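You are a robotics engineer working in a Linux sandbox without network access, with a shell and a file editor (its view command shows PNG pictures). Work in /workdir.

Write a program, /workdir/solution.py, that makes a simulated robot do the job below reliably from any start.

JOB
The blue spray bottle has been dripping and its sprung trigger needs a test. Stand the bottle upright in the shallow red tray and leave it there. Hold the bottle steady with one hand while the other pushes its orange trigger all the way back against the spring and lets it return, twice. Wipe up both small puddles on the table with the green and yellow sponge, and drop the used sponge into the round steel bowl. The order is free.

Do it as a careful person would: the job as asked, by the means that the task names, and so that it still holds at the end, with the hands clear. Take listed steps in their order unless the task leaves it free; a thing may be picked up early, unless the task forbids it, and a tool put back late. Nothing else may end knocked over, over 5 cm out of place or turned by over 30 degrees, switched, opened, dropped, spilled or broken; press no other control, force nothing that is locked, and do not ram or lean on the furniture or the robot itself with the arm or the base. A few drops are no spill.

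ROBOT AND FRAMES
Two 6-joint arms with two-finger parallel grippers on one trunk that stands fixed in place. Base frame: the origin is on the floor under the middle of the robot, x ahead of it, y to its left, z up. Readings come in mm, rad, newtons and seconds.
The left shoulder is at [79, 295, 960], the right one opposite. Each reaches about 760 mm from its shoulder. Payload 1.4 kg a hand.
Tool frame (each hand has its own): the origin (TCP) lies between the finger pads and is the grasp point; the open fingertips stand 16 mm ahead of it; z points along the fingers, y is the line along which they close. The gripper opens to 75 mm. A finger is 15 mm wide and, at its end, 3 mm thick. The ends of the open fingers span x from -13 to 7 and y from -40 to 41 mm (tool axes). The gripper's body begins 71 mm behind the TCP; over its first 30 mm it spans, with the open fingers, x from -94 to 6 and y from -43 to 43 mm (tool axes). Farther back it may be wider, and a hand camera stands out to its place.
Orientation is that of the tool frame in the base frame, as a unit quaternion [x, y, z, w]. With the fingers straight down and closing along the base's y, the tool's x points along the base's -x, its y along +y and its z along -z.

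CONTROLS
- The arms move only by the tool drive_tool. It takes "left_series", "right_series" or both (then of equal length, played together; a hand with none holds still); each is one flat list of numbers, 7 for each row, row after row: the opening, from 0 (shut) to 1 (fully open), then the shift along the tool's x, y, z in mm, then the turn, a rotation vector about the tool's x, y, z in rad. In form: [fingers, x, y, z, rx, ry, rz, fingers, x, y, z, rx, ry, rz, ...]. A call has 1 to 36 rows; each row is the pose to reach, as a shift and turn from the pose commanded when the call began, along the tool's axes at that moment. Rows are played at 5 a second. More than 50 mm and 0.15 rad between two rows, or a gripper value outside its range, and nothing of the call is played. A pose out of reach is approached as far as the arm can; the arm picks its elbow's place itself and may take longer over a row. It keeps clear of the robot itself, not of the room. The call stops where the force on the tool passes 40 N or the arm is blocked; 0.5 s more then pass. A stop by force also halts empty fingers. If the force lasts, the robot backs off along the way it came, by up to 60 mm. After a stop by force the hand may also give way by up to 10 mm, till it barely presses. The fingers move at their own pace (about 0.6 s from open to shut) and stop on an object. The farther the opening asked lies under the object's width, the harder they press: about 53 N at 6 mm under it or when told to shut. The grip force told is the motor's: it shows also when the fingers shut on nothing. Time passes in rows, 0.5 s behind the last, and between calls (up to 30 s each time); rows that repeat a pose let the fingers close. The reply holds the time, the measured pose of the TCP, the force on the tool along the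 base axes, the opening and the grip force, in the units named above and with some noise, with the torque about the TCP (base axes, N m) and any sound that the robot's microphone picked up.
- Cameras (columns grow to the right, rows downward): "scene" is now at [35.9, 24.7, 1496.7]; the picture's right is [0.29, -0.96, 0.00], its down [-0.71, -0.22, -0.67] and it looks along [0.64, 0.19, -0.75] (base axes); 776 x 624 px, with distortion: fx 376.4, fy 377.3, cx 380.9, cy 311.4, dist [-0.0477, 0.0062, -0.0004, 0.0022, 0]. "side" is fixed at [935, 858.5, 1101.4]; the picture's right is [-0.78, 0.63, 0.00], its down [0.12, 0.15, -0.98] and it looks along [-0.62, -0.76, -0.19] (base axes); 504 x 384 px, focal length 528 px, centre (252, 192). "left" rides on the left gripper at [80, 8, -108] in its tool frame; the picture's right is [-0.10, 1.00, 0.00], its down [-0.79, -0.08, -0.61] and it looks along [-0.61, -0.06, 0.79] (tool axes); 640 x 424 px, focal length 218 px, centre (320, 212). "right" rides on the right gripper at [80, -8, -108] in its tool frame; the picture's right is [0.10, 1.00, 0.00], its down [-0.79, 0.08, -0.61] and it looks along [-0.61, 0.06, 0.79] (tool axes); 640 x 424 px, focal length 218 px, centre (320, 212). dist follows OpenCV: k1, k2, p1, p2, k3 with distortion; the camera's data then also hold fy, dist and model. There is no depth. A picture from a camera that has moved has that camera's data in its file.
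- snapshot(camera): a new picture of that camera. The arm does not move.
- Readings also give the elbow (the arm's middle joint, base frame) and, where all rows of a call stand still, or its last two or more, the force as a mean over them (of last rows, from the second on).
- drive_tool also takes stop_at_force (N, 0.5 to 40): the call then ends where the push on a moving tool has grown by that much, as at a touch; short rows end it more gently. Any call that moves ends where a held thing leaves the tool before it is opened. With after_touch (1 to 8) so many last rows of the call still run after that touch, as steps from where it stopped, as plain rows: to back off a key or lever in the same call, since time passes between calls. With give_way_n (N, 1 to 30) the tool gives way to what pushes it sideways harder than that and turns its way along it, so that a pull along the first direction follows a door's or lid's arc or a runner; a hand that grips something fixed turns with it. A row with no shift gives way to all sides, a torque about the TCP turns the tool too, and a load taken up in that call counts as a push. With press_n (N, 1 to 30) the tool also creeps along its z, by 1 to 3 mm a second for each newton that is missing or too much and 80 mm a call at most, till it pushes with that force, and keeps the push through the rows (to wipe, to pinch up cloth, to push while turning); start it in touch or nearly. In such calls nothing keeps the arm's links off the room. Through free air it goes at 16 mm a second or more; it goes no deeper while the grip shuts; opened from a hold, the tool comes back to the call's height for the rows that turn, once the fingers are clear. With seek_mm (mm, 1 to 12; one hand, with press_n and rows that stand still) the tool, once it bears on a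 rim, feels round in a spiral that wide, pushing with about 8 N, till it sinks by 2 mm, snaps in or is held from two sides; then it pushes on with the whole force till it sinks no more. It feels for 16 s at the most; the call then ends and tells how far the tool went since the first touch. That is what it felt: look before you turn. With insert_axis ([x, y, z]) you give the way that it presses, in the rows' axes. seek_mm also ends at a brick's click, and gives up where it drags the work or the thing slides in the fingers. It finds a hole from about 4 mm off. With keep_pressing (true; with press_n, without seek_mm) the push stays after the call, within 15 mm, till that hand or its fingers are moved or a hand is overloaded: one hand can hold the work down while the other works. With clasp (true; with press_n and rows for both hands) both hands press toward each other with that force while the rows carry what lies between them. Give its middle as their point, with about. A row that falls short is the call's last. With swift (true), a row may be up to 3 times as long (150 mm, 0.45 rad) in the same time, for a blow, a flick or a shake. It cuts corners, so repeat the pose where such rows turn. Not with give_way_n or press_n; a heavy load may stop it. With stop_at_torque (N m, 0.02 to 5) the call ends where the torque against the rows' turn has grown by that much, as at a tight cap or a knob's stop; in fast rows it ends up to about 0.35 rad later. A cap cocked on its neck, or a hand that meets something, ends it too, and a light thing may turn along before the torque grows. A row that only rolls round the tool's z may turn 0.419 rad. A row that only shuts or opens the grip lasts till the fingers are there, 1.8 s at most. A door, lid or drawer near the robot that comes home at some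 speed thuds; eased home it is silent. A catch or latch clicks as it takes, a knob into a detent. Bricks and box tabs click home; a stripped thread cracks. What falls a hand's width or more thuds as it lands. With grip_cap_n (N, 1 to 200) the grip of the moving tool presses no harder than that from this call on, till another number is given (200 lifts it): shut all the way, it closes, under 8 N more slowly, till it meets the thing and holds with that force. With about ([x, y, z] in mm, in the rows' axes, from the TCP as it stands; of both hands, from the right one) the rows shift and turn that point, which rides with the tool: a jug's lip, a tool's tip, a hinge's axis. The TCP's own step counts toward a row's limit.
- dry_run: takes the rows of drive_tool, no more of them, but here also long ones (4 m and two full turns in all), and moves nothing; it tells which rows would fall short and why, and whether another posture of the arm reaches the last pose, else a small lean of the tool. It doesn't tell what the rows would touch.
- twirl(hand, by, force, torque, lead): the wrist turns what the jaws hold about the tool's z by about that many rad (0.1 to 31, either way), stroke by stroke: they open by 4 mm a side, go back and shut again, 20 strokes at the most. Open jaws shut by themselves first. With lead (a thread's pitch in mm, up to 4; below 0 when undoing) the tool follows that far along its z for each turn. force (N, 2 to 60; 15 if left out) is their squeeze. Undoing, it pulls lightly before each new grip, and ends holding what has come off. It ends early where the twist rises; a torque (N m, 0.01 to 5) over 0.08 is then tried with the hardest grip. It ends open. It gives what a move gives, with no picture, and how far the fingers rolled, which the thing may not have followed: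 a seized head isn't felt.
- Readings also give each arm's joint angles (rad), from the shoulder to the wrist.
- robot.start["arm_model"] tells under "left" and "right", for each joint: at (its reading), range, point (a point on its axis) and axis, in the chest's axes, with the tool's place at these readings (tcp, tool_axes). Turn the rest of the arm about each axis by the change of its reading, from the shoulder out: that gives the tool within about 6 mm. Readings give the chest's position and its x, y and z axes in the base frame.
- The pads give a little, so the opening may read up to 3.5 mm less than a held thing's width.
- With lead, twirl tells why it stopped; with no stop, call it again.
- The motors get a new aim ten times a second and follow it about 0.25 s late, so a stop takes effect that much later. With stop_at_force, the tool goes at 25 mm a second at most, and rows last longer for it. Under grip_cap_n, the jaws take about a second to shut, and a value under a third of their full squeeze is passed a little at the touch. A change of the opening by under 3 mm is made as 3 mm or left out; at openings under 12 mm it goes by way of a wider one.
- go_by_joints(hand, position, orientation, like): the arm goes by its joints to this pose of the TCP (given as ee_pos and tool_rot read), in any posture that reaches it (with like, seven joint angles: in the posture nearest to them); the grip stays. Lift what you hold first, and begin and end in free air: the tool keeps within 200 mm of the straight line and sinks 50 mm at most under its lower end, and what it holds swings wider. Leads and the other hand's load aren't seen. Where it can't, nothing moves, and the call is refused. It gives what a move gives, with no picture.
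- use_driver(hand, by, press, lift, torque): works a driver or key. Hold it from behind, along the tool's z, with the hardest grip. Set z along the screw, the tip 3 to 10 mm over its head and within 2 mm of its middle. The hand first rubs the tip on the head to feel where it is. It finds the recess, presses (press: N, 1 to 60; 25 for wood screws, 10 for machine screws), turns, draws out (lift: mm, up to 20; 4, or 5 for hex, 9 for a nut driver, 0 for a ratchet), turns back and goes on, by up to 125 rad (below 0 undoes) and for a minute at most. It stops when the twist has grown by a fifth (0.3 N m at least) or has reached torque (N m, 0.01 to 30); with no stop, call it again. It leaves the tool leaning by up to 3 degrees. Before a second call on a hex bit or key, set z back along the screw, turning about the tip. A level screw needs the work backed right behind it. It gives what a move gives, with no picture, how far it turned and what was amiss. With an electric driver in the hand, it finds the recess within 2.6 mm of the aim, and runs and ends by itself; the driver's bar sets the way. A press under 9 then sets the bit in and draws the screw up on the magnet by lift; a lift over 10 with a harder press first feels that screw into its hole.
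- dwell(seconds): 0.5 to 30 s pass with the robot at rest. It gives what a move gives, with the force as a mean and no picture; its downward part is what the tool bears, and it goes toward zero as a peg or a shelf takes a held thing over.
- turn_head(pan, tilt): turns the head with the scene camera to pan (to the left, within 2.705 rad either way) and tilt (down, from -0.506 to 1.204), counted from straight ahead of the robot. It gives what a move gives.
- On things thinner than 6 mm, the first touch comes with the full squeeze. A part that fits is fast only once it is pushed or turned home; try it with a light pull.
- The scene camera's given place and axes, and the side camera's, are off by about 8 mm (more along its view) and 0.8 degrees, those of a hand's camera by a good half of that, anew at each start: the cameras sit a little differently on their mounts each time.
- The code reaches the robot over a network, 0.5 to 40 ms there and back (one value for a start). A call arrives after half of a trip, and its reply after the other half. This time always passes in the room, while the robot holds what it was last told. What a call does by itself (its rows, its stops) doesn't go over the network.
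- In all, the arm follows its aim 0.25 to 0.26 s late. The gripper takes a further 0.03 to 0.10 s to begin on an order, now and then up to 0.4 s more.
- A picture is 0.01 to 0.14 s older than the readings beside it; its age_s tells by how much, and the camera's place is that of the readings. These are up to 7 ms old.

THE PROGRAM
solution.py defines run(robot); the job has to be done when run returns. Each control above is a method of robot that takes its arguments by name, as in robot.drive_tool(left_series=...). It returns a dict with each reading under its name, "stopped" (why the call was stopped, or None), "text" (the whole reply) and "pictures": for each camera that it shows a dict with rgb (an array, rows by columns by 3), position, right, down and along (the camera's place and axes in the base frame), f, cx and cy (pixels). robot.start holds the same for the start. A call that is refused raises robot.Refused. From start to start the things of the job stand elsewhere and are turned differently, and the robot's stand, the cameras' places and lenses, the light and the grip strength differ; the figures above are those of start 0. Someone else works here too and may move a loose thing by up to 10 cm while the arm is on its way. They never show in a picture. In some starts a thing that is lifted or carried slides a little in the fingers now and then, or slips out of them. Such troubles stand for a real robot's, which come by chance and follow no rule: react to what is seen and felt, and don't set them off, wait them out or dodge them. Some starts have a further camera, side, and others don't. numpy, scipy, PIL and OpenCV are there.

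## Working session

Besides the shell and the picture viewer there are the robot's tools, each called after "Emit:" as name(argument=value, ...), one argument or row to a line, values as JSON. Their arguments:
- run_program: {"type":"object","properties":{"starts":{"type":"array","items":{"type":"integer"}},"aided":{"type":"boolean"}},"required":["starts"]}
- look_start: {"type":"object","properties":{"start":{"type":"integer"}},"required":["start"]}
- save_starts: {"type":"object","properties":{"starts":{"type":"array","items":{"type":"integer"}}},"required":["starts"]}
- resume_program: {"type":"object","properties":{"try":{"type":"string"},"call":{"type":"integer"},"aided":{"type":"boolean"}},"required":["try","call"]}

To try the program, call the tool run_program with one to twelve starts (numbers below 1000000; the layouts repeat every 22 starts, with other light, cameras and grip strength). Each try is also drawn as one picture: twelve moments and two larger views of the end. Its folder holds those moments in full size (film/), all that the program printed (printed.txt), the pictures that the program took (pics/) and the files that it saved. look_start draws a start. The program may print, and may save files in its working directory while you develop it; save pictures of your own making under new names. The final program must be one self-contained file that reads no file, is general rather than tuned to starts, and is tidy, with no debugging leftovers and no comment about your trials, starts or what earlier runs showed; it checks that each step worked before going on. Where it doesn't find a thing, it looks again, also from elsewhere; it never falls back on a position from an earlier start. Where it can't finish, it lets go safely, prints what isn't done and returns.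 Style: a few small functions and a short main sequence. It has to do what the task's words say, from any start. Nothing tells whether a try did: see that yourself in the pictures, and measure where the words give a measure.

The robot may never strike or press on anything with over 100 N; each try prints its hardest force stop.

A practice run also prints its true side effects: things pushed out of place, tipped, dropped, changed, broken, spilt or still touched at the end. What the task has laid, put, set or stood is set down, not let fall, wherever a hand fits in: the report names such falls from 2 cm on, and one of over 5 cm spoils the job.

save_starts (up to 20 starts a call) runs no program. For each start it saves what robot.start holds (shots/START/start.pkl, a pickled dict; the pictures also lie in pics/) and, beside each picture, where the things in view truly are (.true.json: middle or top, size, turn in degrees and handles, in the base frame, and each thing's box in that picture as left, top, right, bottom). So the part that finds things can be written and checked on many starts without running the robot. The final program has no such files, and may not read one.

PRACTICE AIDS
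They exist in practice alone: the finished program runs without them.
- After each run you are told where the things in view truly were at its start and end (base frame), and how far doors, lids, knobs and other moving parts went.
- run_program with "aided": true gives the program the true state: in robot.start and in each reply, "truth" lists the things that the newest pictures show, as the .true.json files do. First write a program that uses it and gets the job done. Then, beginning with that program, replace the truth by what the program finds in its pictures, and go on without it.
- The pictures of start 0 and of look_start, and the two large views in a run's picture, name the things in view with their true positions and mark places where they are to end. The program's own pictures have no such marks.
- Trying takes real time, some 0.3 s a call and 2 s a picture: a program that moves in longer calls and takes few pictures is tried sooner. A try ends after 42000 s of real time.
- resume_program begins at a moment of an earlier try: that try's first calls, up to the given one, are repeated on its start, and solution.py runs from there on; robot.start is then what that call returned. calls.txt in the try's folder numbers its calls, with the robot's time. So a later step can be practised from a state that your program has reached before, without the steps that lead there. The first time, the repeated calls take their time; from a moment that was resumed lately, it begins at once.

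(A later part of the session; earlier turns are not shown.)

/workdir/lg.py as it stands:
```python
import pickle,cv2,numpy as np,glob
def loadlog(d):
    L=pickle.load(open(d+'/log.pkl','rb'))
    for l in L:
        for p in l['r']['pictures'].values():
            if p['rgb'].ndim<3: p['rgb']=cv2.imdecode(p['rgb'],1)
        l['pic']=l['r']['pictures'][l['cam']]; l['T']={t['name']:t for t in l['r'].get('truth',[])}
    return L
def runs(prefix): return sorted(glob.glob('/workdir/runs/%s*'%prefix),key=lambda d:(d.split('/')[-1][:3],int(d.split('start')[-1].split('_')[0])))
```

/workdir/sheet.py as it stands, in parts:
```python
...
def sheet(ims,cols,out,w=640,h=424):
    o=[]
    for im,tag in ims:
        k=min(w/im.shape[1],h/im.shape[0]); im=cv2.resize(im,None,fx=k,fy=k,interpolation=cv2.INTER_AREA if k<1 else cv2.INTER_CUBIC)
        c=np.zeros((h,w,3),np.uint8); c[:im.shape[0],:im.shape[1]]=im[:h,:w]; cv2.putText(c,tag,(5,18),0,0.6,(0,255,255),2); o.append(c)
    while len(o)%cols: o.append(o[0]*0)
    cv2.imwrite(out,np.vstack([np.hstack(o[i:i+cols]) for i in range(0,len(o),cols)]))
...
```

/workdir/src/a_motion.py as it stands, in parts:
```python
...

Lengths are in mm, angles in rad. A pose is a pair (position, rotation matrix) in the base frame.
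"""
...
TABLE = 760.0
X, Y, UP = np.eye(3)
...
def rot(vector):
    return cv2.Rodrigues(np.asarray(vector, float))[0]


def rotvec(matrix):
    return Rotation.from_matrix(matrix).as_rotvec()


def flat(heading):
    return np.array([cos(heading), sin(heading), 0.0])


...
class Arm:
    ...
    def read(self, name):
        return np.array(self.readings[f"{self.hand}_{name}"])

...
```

View /workdir/v/a.png

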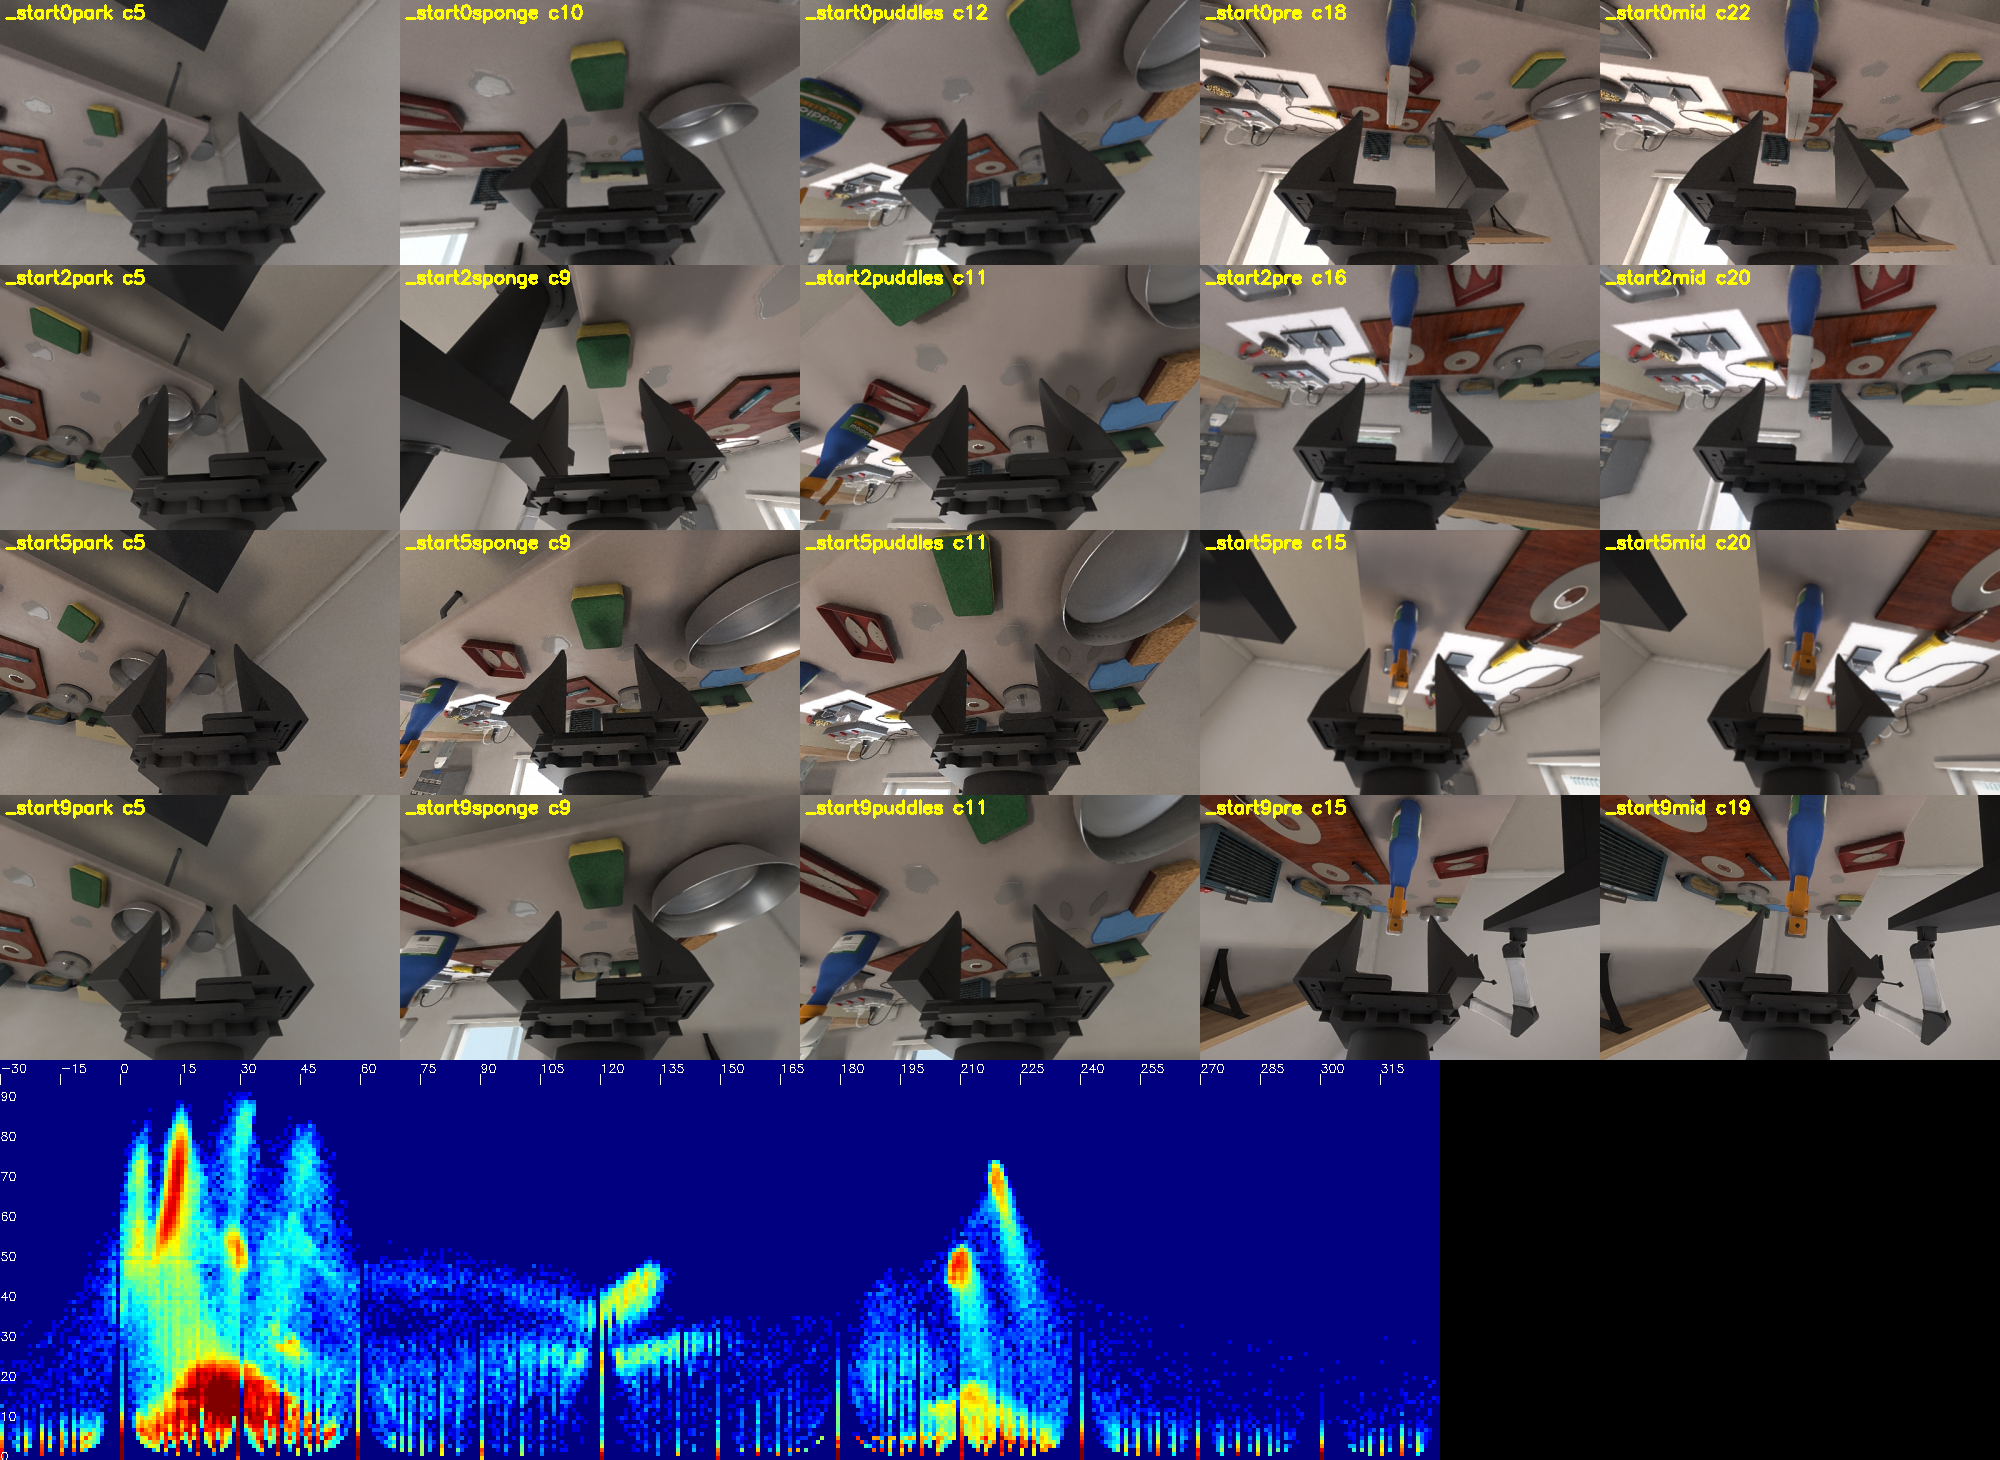

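```bash
cd /workdir/src && cat > b_vision.py <<'E'


# ---------------------------------------------------------------- pictures

def ramp(value, low, high):
    return np.clip((value - low) / (high - low), 0, 1)


def band(value, low, high, edge):
    return ramp(value, low - edge, low + edge) * ramp(value, high + edge, high - edge)


class View:
    """A picture with its camera, and for each colour how much each pixel speaks for it (-1 to 1)."""

    COLOURS = ("none", "blue", "label", "orange", "white", "green", "yellow", "red", "lining", "dark")

    def __init__(self, picture, shift=0.0):
        self.rgb = picture["rgb"].astype(np.float32) / 255
        self.place = np.add(picture["position"], shift)
        self.axes = np.column_stack([picture["right"], picture["down"], picture["along"]])
        self.focal = np.array([picture["f"], picture.get("fy", picture["f"])])
        self.centre = np.array([picture["cx"], picture["cy"]])
        self.lens = np.array(picture.get("dist", np.zeros(5)), float)
        hue, sat, value = cv2.split(cv2.cvtColor(cv2.GaussianBlur(self.rgb, (0, 0), 0.6), cv2.COLOR_RGB2HSV))
        hue = (hue + 60) % 360 - 60
        pale, lit = ramp(sat, 0.42, 0.28), ramp(value, 0.05, 0.1)
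        is_a = {"blue": band(hue, 208, 245, 4) * ramp(sat, 0.25, 0.55) * lit,
                "orange": band(hue, 21, 40, 3) * ramp(sat, 0.42, 0.68) * lit,
                "green": band(hue, 75, 160, 10) * ramp(sat, 0.15, 0.3) * lit,
                "yellow": band(hue, 38, 75, 3) * ramp(sat, 0.3, 0.5) * lit,
                "red": band(hue, -25, 9, 2) * ramp(sat, 0.28, 0.48) * lit,
                "dark": pale * ramp(value / np.median(value), 0.8, 0.5)}
        self.is_a = is_a
        odds = {name: 2 * share - 1 for name, share in is_a.items()}
        odds.update(none=0 * hue, white=np.minimum(pale - 1 + 0.3 * ramp(value / np.median(value), 0.9, 1.5), 0.3),
                    label=1.2 * np.maximum(is_a["blue"], is_a["green"]) - 0.2, lining=is_a["red"])
        hidden = is_a["dark"]
        self.odds = np.dstack([odds[name] * (1 if name == "dark" else 1 - hidden) for name in self.COLOURS])

    def pixels(self, points):
        local = (points - self.place) @ self.axes
        x, y = np.clip(local[:, :2] / np.maximum(local[:, 2:], 1), -3, 3).T
        k1, k2, p1, p2, k3 = self.lens
        r2 = x * x + y * y
        scale = 1 + r2 * (k1 + r2 * (k2 + r2 * k3))
        bent = [x * scale + 2 * p1 * x * y + p2 * (r2 + 2 * x * x), y * scale + 2 * p2 * x * y + p1 * (r2 + 2 * y * y)]
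        return np.column_stack(bent) * self.focal + self.centre

    def at_height(self, pixels, height):
        """Where the rays through these pixels are this high above the table."""
        plain = (np.array(pixels, float).reshape(-1, 1, 2) - self.centre) / self.focal
        rays = np.insert(cv2.undistortPoints(plain, np.eye(3), self.lens)[:, 0], 2, 1, axis=1) @ self.axes.T
        return self.place + rays * (TABLE + height - self.place[2]) / rays[:, 2:]

    def blobs(self, colour, least):
        """The middles of the patches of a colour that have at least so many pixels, largest first."""
        _, _, stats, middles = cv2.connectedComponentsWithStats(np.uint8(self.is_a[colour] > 0.5))
        return [middles[1 + i] for i in np.argsort(-stats[1:, 4]) if stats[1 + i, 4] >= least]

    def match(self, shape, pose):
        """Draw the shape at the pose: the sum of what its pixels say for it, and their number."""
        points = shape.points @ pose[1].T + pose[0]
        pixels = self.pixels(points)
        low = np.maximum(pixels.min(axis=0), 0).astype(int)
        high = np.minimum(pixels.max(axis=0) + 2, self.rgb.shape[1::-1]).astype(int)
        if (high <= low).any():
            return 0.0, 0
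        drawn = np.zeros((high - low)[::-1], np.uint8)
        corners = np.int32((pixels - low) * 16)
        for i in np.argsort(-np.linalg.norm(shape.middles @ pose[1].T + pose[0] - self.place, axis=1)):
            cv2.fillConvexPoly(drawn, cv2.convexHull(corners[shape.spans[i]]), shape.colours[i], shift=4)
        rows, columns = np.nonzero(drawn)
        return float(self.odds[rows + low[1], columns + low[0], drawn[rows, columns]].sum()), len(rows)

    def fit(self, shape, guess, doubt, rounds=30):
        """The pose near the guess at which the shape matches best, and the mean match there.

        `doubt` tells how far the guess may be off: along x, y, z and about x, y, z.
        """
        def posed(change):
            return guess[0] + (change * doubt)[:3], rot((change * doubt)[3:]) @ guess[1]

        stiffness = 0.2 * np.sqrt(self.match(shape, guess)[1] + 1)
        pose = posed(climb(lambda c: self.match(shape, posed(c))[0] - stiffness * c @ c, 6, rounds))
        total, count = self.match(shape, pose)
        return pose, total / max(count, 50)


def climb(merit, size, rounds):
    """The numbers with the highest merit, by a cloud of samples that starts round zero and closes in."""
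    chance, mean, spread = np.random.default_rng(0), np.zeros(size), np.eye(size)
    for _ in range(rounds):
        samples = chance.multivariate_normal(mean, spread, 48, method="cholesky")
        best = samples[np.argsort([-merit(sample) for sample in samples])[:10]]
        spread = 0.5 * spread + 0.5 * (best - mean).T @ (best - mean) / len(best)
        mean = best.mean(axis=0)
    return mean


# ---------------------------------------------------------------- the things' shapes

class Shape:
    """Convex parts, each a colour and the points of its hull."""

    def __init__(self, parts, origin=0.0):
        ends = np.cumsum([len(points) for _, points in parts])
        self.points = np.vstack([points for _, points in parts]) - origin
        self.spans = [slice(start, end) for start, end in zip(np.r_[0, ends], ends)]
        self.middles = np.array([self.points[span].mean(axis=0) for span in self.spans])
        self.colours = [View.COLOURS.index(colour) for colour, _ in parts]


def ovals(*rings):
    """Level ovals, each given by its height and its half axes."""
    return np.array([(a * cos(t), b * sin(t), z) for z, a, b in rings for t in np.arange(16) * pi / 8])


def slab(width, *outline):
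    """An outline in x and z with a width along y."""
    return np.array([(x, y, z) for x, z in outline for y in (-width / 2, width / 2)])


def block(length, width, low, high, corner):
    """A block with rounded upright edges."""
    middles = np.array([(1, 1), (-1, 1), (-1, -1), (1, -1)]) * (length / 2 - corner, width / 2 - corner)
    return np.array([np.r_[middle, z] + corner * flat((i + t) * pi / 2)
                     for i, middle in enumerate(middles) for t in (0, 0.5, 1) for z in (low, high)])
E
cd ..; cat > mdl.py <<'E'
exec(open('/workdir/src/a_motion.py').read()+open('/workdir/src/b_vision.py').read())
from lg import *; from sheet import sheet
np.set_printoptions(precision=1, suppress=True, linewidth=200)
def draw(view,shape,pose,k=3,pad=25,col=(0,255,255)):
    px=view.pixels(shape.points@pose[1].T+pose[0]); H,W=view.rgb.shape[:2]
    lo=np.maximum(px.min(0)-pad,0).astype(int); hi=np.minimum(px.max(0)+pad,(W,H)).astype(int)
    if (hi-lo<5).any(): lo=np.array([0,0]); hi=np.array([W,H])
    im=np.uint8(view.rgb[lo[1]:hi[1],lo[0]:hi[0],::-1]*255); im=cv2.resize(im,None,fx=k,fy=k,interpolation=cv2.INTER_CUBIC)
    lab=np.zeros(im.shape[:2],np.uint8); c=np.int32((px-lo+.5)*k)
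    for i in np.argsort(-np.linalg.norm(shape.middles@pose[1].T+pose[0]-view.place,axis=1)):
        cv2.fillConvexPoly(lab,cv2.convexHull(c[shape.spans[i]]),shape.colours[i])
    e=(lab!=np.roll(lab,1,0))|(lab!=np.roll(lab,1,1)); im[e]=col
    return im
def tpose(b,z=175):
    yaw=np.radians(b['yaw']+180); return np.r_[b['centre'][:2],b['foot_top_z'][0]+z]-9.5*flat(yaw),rot(UP*yaw)
E
cat > t4.py <<'E'
from mdl import *
def bottle():
    return Shape([('blue',ovals((0,38,24),(4,40.5,26),(10,40.5,26))),('label',ovals((10,40.5,26),(72,40.5,26))),
      ('blue',ovals((72,40.5,26),(88,39,25),(108,30,20),(125,19,15))),('blue',ovals((125,19,15),(138,12.5,12.5))),('blue',ovals((138,12.5,12.5),(161,12.5,12.5))),
      ('orange',ovals((161,16.3,16.3),(181,16.3,16.3))),('orange',ovals((181,10.5,10.5),(194,10.5,10.5))),
      ('white',slab(24,(-15,193),(44,200),(44,225),(-15,225))),('white',slab(24,(-41,180),(-30,180),(-15,193),(-15,225),(-35,222),(-41,210))),
      ('orange',slab(17,(44,206),(58,206),(58,223),(44,223))),
      ('orange',slab(14,(32,200),(40,200),(47,175),(40,175))),('orange',slab(14,(47,175),(40,175),(36,155),(42,155)))],origin=175*UP)
B=bottle(); ims=[]
import time
for d,ids in (('runs/005_start2',(4,5)),('runs/006_start68',(3,4,5)),('runs/008_start24',(6,))):
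    L=loadlog(d); print([(i,l['cam'],l['tag']) for i,l in enumerate(L)])
    for i in ids:
        l=L[i]; v=View(l['pic']); g=tpose(l['T']['spray bottle']); t=time.time()
        p,q=v.fit(B,g,np.array([12,12,8,.1,.1,.2])); print(p[0]-g[0],np.degrees(rotvec(p[1]@g[1].T)),q,time.time()-t)
        ims.append((draw(v,B,p),l['tag']))
sheet(ims,3,'v/a.png',620,700)
E
python3 t4.py
```

```text
[(0, 'scene', 'park'), (1, 'right', 'pre'), (2, 'right', 'shut'), (3, 'scene', 'down'), (4, 'left', 'far'), (5, 'left', 'near'), (6, 'left', 'front'), (7, 'left', 'push'), (8, 'left', 'push'), (9, 'left', 'push'), (10, 'left', 'push'), (11, 'left', 'push'), (12, 'left', 'push'), (13, 'left', 'push'), (14, 'left', 'push'), (15, 'left', 'push'), (16, 'side', 'push'), (17, 'scene', 'push'), (18, 'right', 'push')]
[-1.7 -9.7 12.3] [-1.1 -4.1 -2.8] 0.43426095170803636 0.43654322624206543
[-3.3 -3.6 13.4] [-1.1 -4.3  4.3] 0.4870813782887276 0.6865262985229492
[(0, 'scene', 'park'), (1, 'right', 'pre'), (2, 'right', 'shut'), (3, 'scene', 'down'), (4, 'left', 'far'), (5, 'left', 'near'), (6, 'left', 'front'), (7, 'left', 'push')]
[10.9  6.2 -3.8] [-0.2 -2.7 -0.7] 0.37939640394756763 0.2283799648284912
[ -3.  -11.8  18.4] [-1.  -4.4  0.1] 0.4354175060435133 0.45012521743774414
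[-4.7 -8.  20.2] [-2.8 -5.   3.8] 0.45034603411801455 0.6955788135528564
[(0, 'scene', 'park'), (1, 'right', 'pre'), (2, 'right', 'shut'), (3, 'right', 'regrasp'), (4, 'scene', 'down'), (5, 'left', 'far'), (6, 'left', 'near'), (7, 'left', 'front'), (8, 'scene', 'front'), (9, 'left', 'push'), (10, 'scene', 'push'), (11, 'right', 'push'), (12, 'left', 'push'), (13, 'scene', 'push'), (14, 'right', 'push')]
[-19.5  -4.8   6.3] [ 0.9 -5.7  0.6] 0.605339906010183 0.42831873893737793
```

View /workdir/v/a.png

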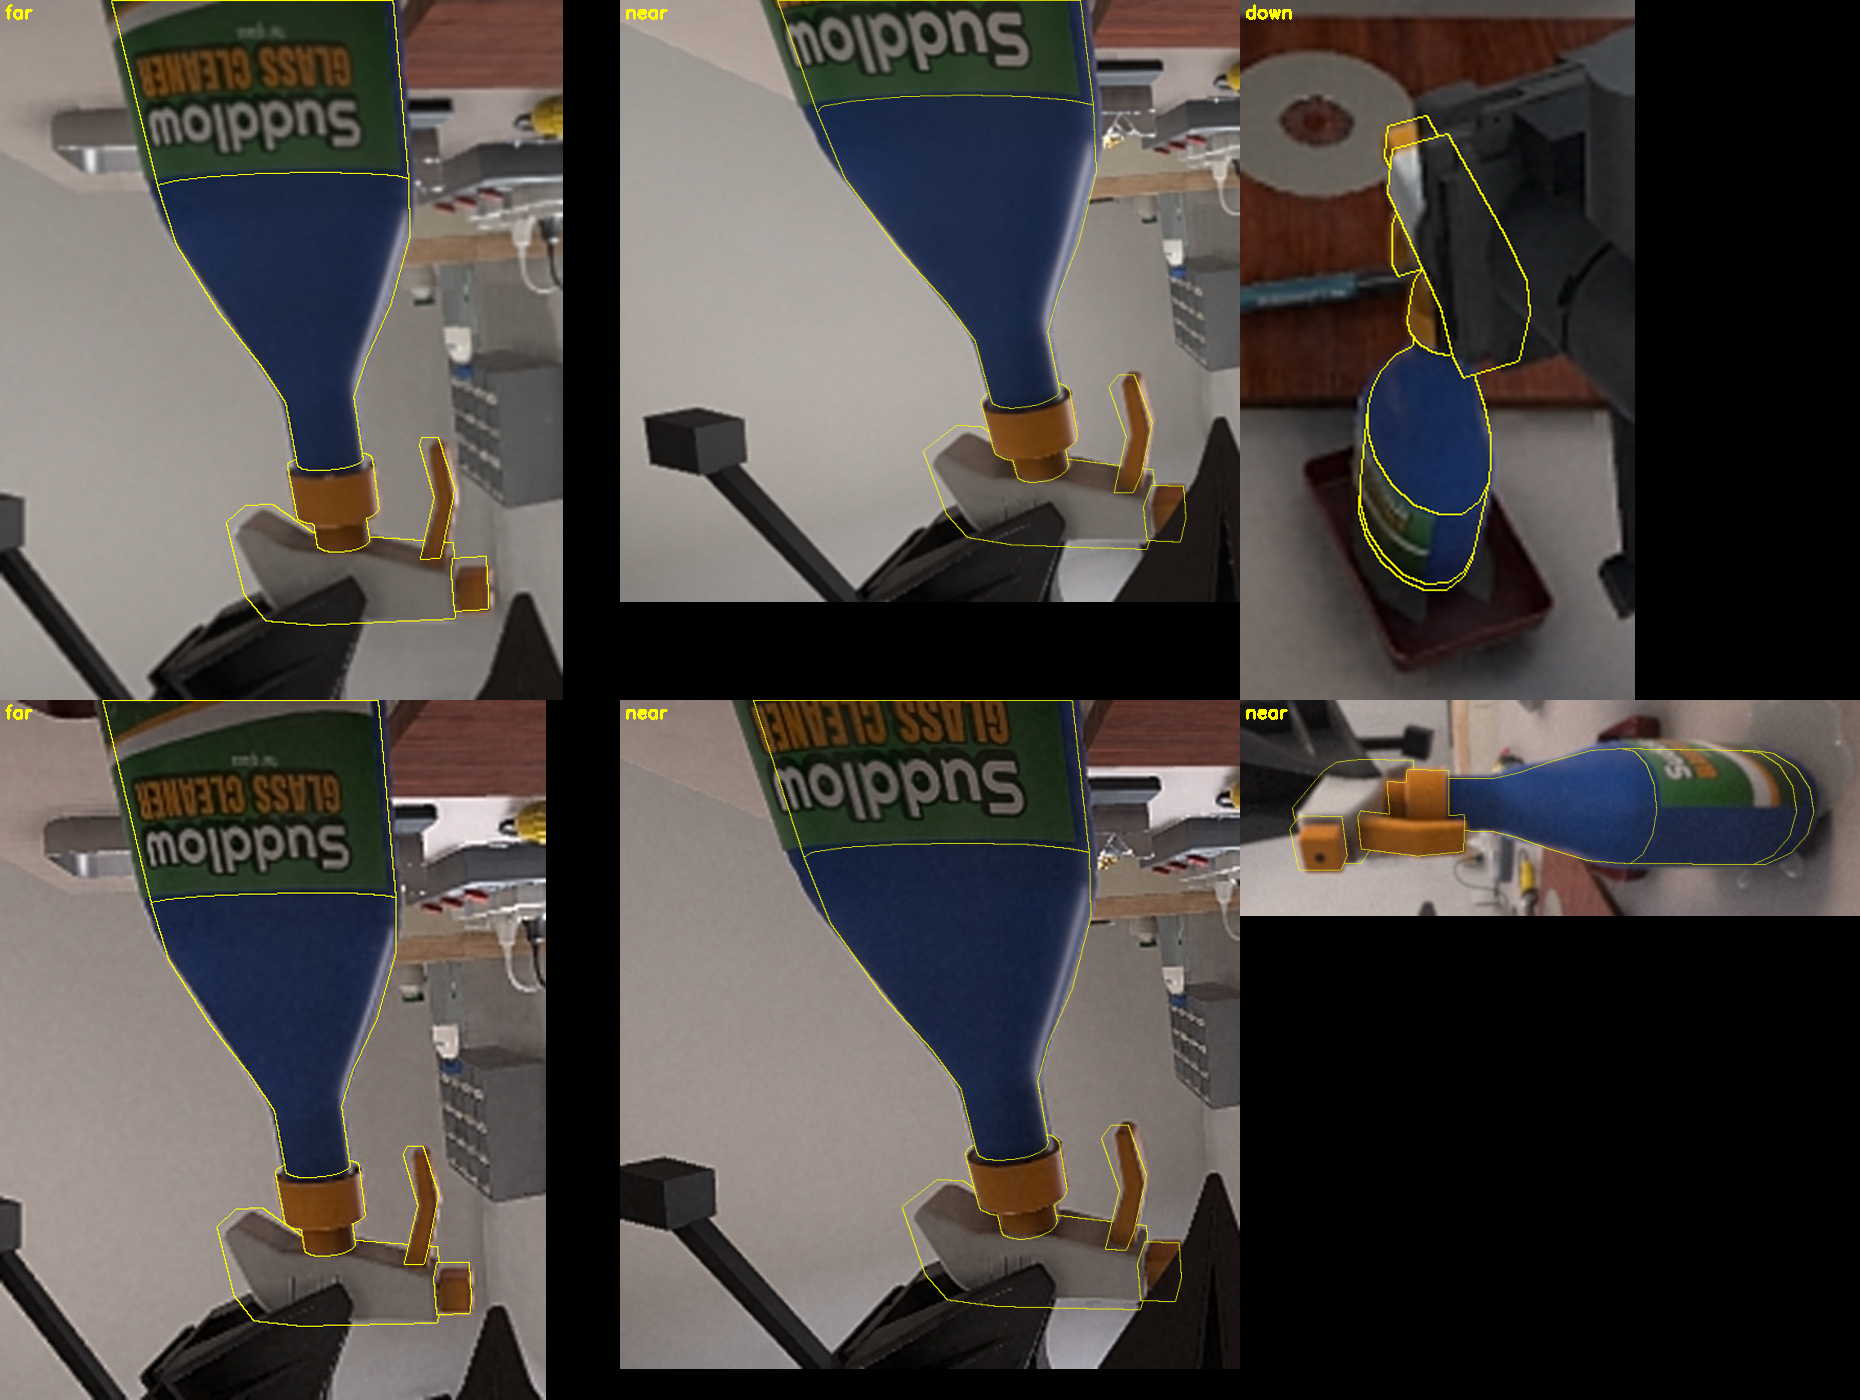

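```bash
cd /workdir; cat > t5.py <<'E'
from mdl import *
def top(v,height=0,cell=2.):
    xs=np.arange(800,250,-cell); ys=np.arange(620,-560,-cell); Yg,Xg=np.meshgrid(ys,xs)
    px=v.pixels(np.c_[Xg.ravel(),Yg.ravel(),np.full(Xg.size,TABLE+height)]).astype(np.float32).reshape(*Xg.shape,2)
    return cv2.remap(v.rgb,px[...,0],px[...,1],cv2.INTER_LINEAR)
ims=[]
for d in runs('009')[::2]:
    L=loadlog(d); v=View(L[0]['pic']); t=cv2.GaussianBlur(top(v),(0,0),1.2)
    lg=np.log(t+0.01); bg=np.log(cv2.medianBlur(np.uint8(t*255),71)/255+0.01)
    f=lg[...,2]-lg[...,0]; f8=np.uint8(np.clip(f*300+128,0,255)); f=(f8.astype(float)-cv2.medianBlur(f8,61))/300
    g=(lg-bg).mean(2)
    ims+= [(np.uint8(t[...,::-1]*255),d[-7:]),(cv2.applyColorMap(np.uint8(np.clip(f*900+128,0,255)),cv2.COLORMAP_JET),'B/R'),(cv2.cvtColor(np.uint8(np.clip(g*500+128,0,255)),cv2.COLOR_GRAY2BGR),'lum')]
sheet(ims,3,'v/a.png',590,275)
E
python3 t5.py
```

```text
(no output)
```

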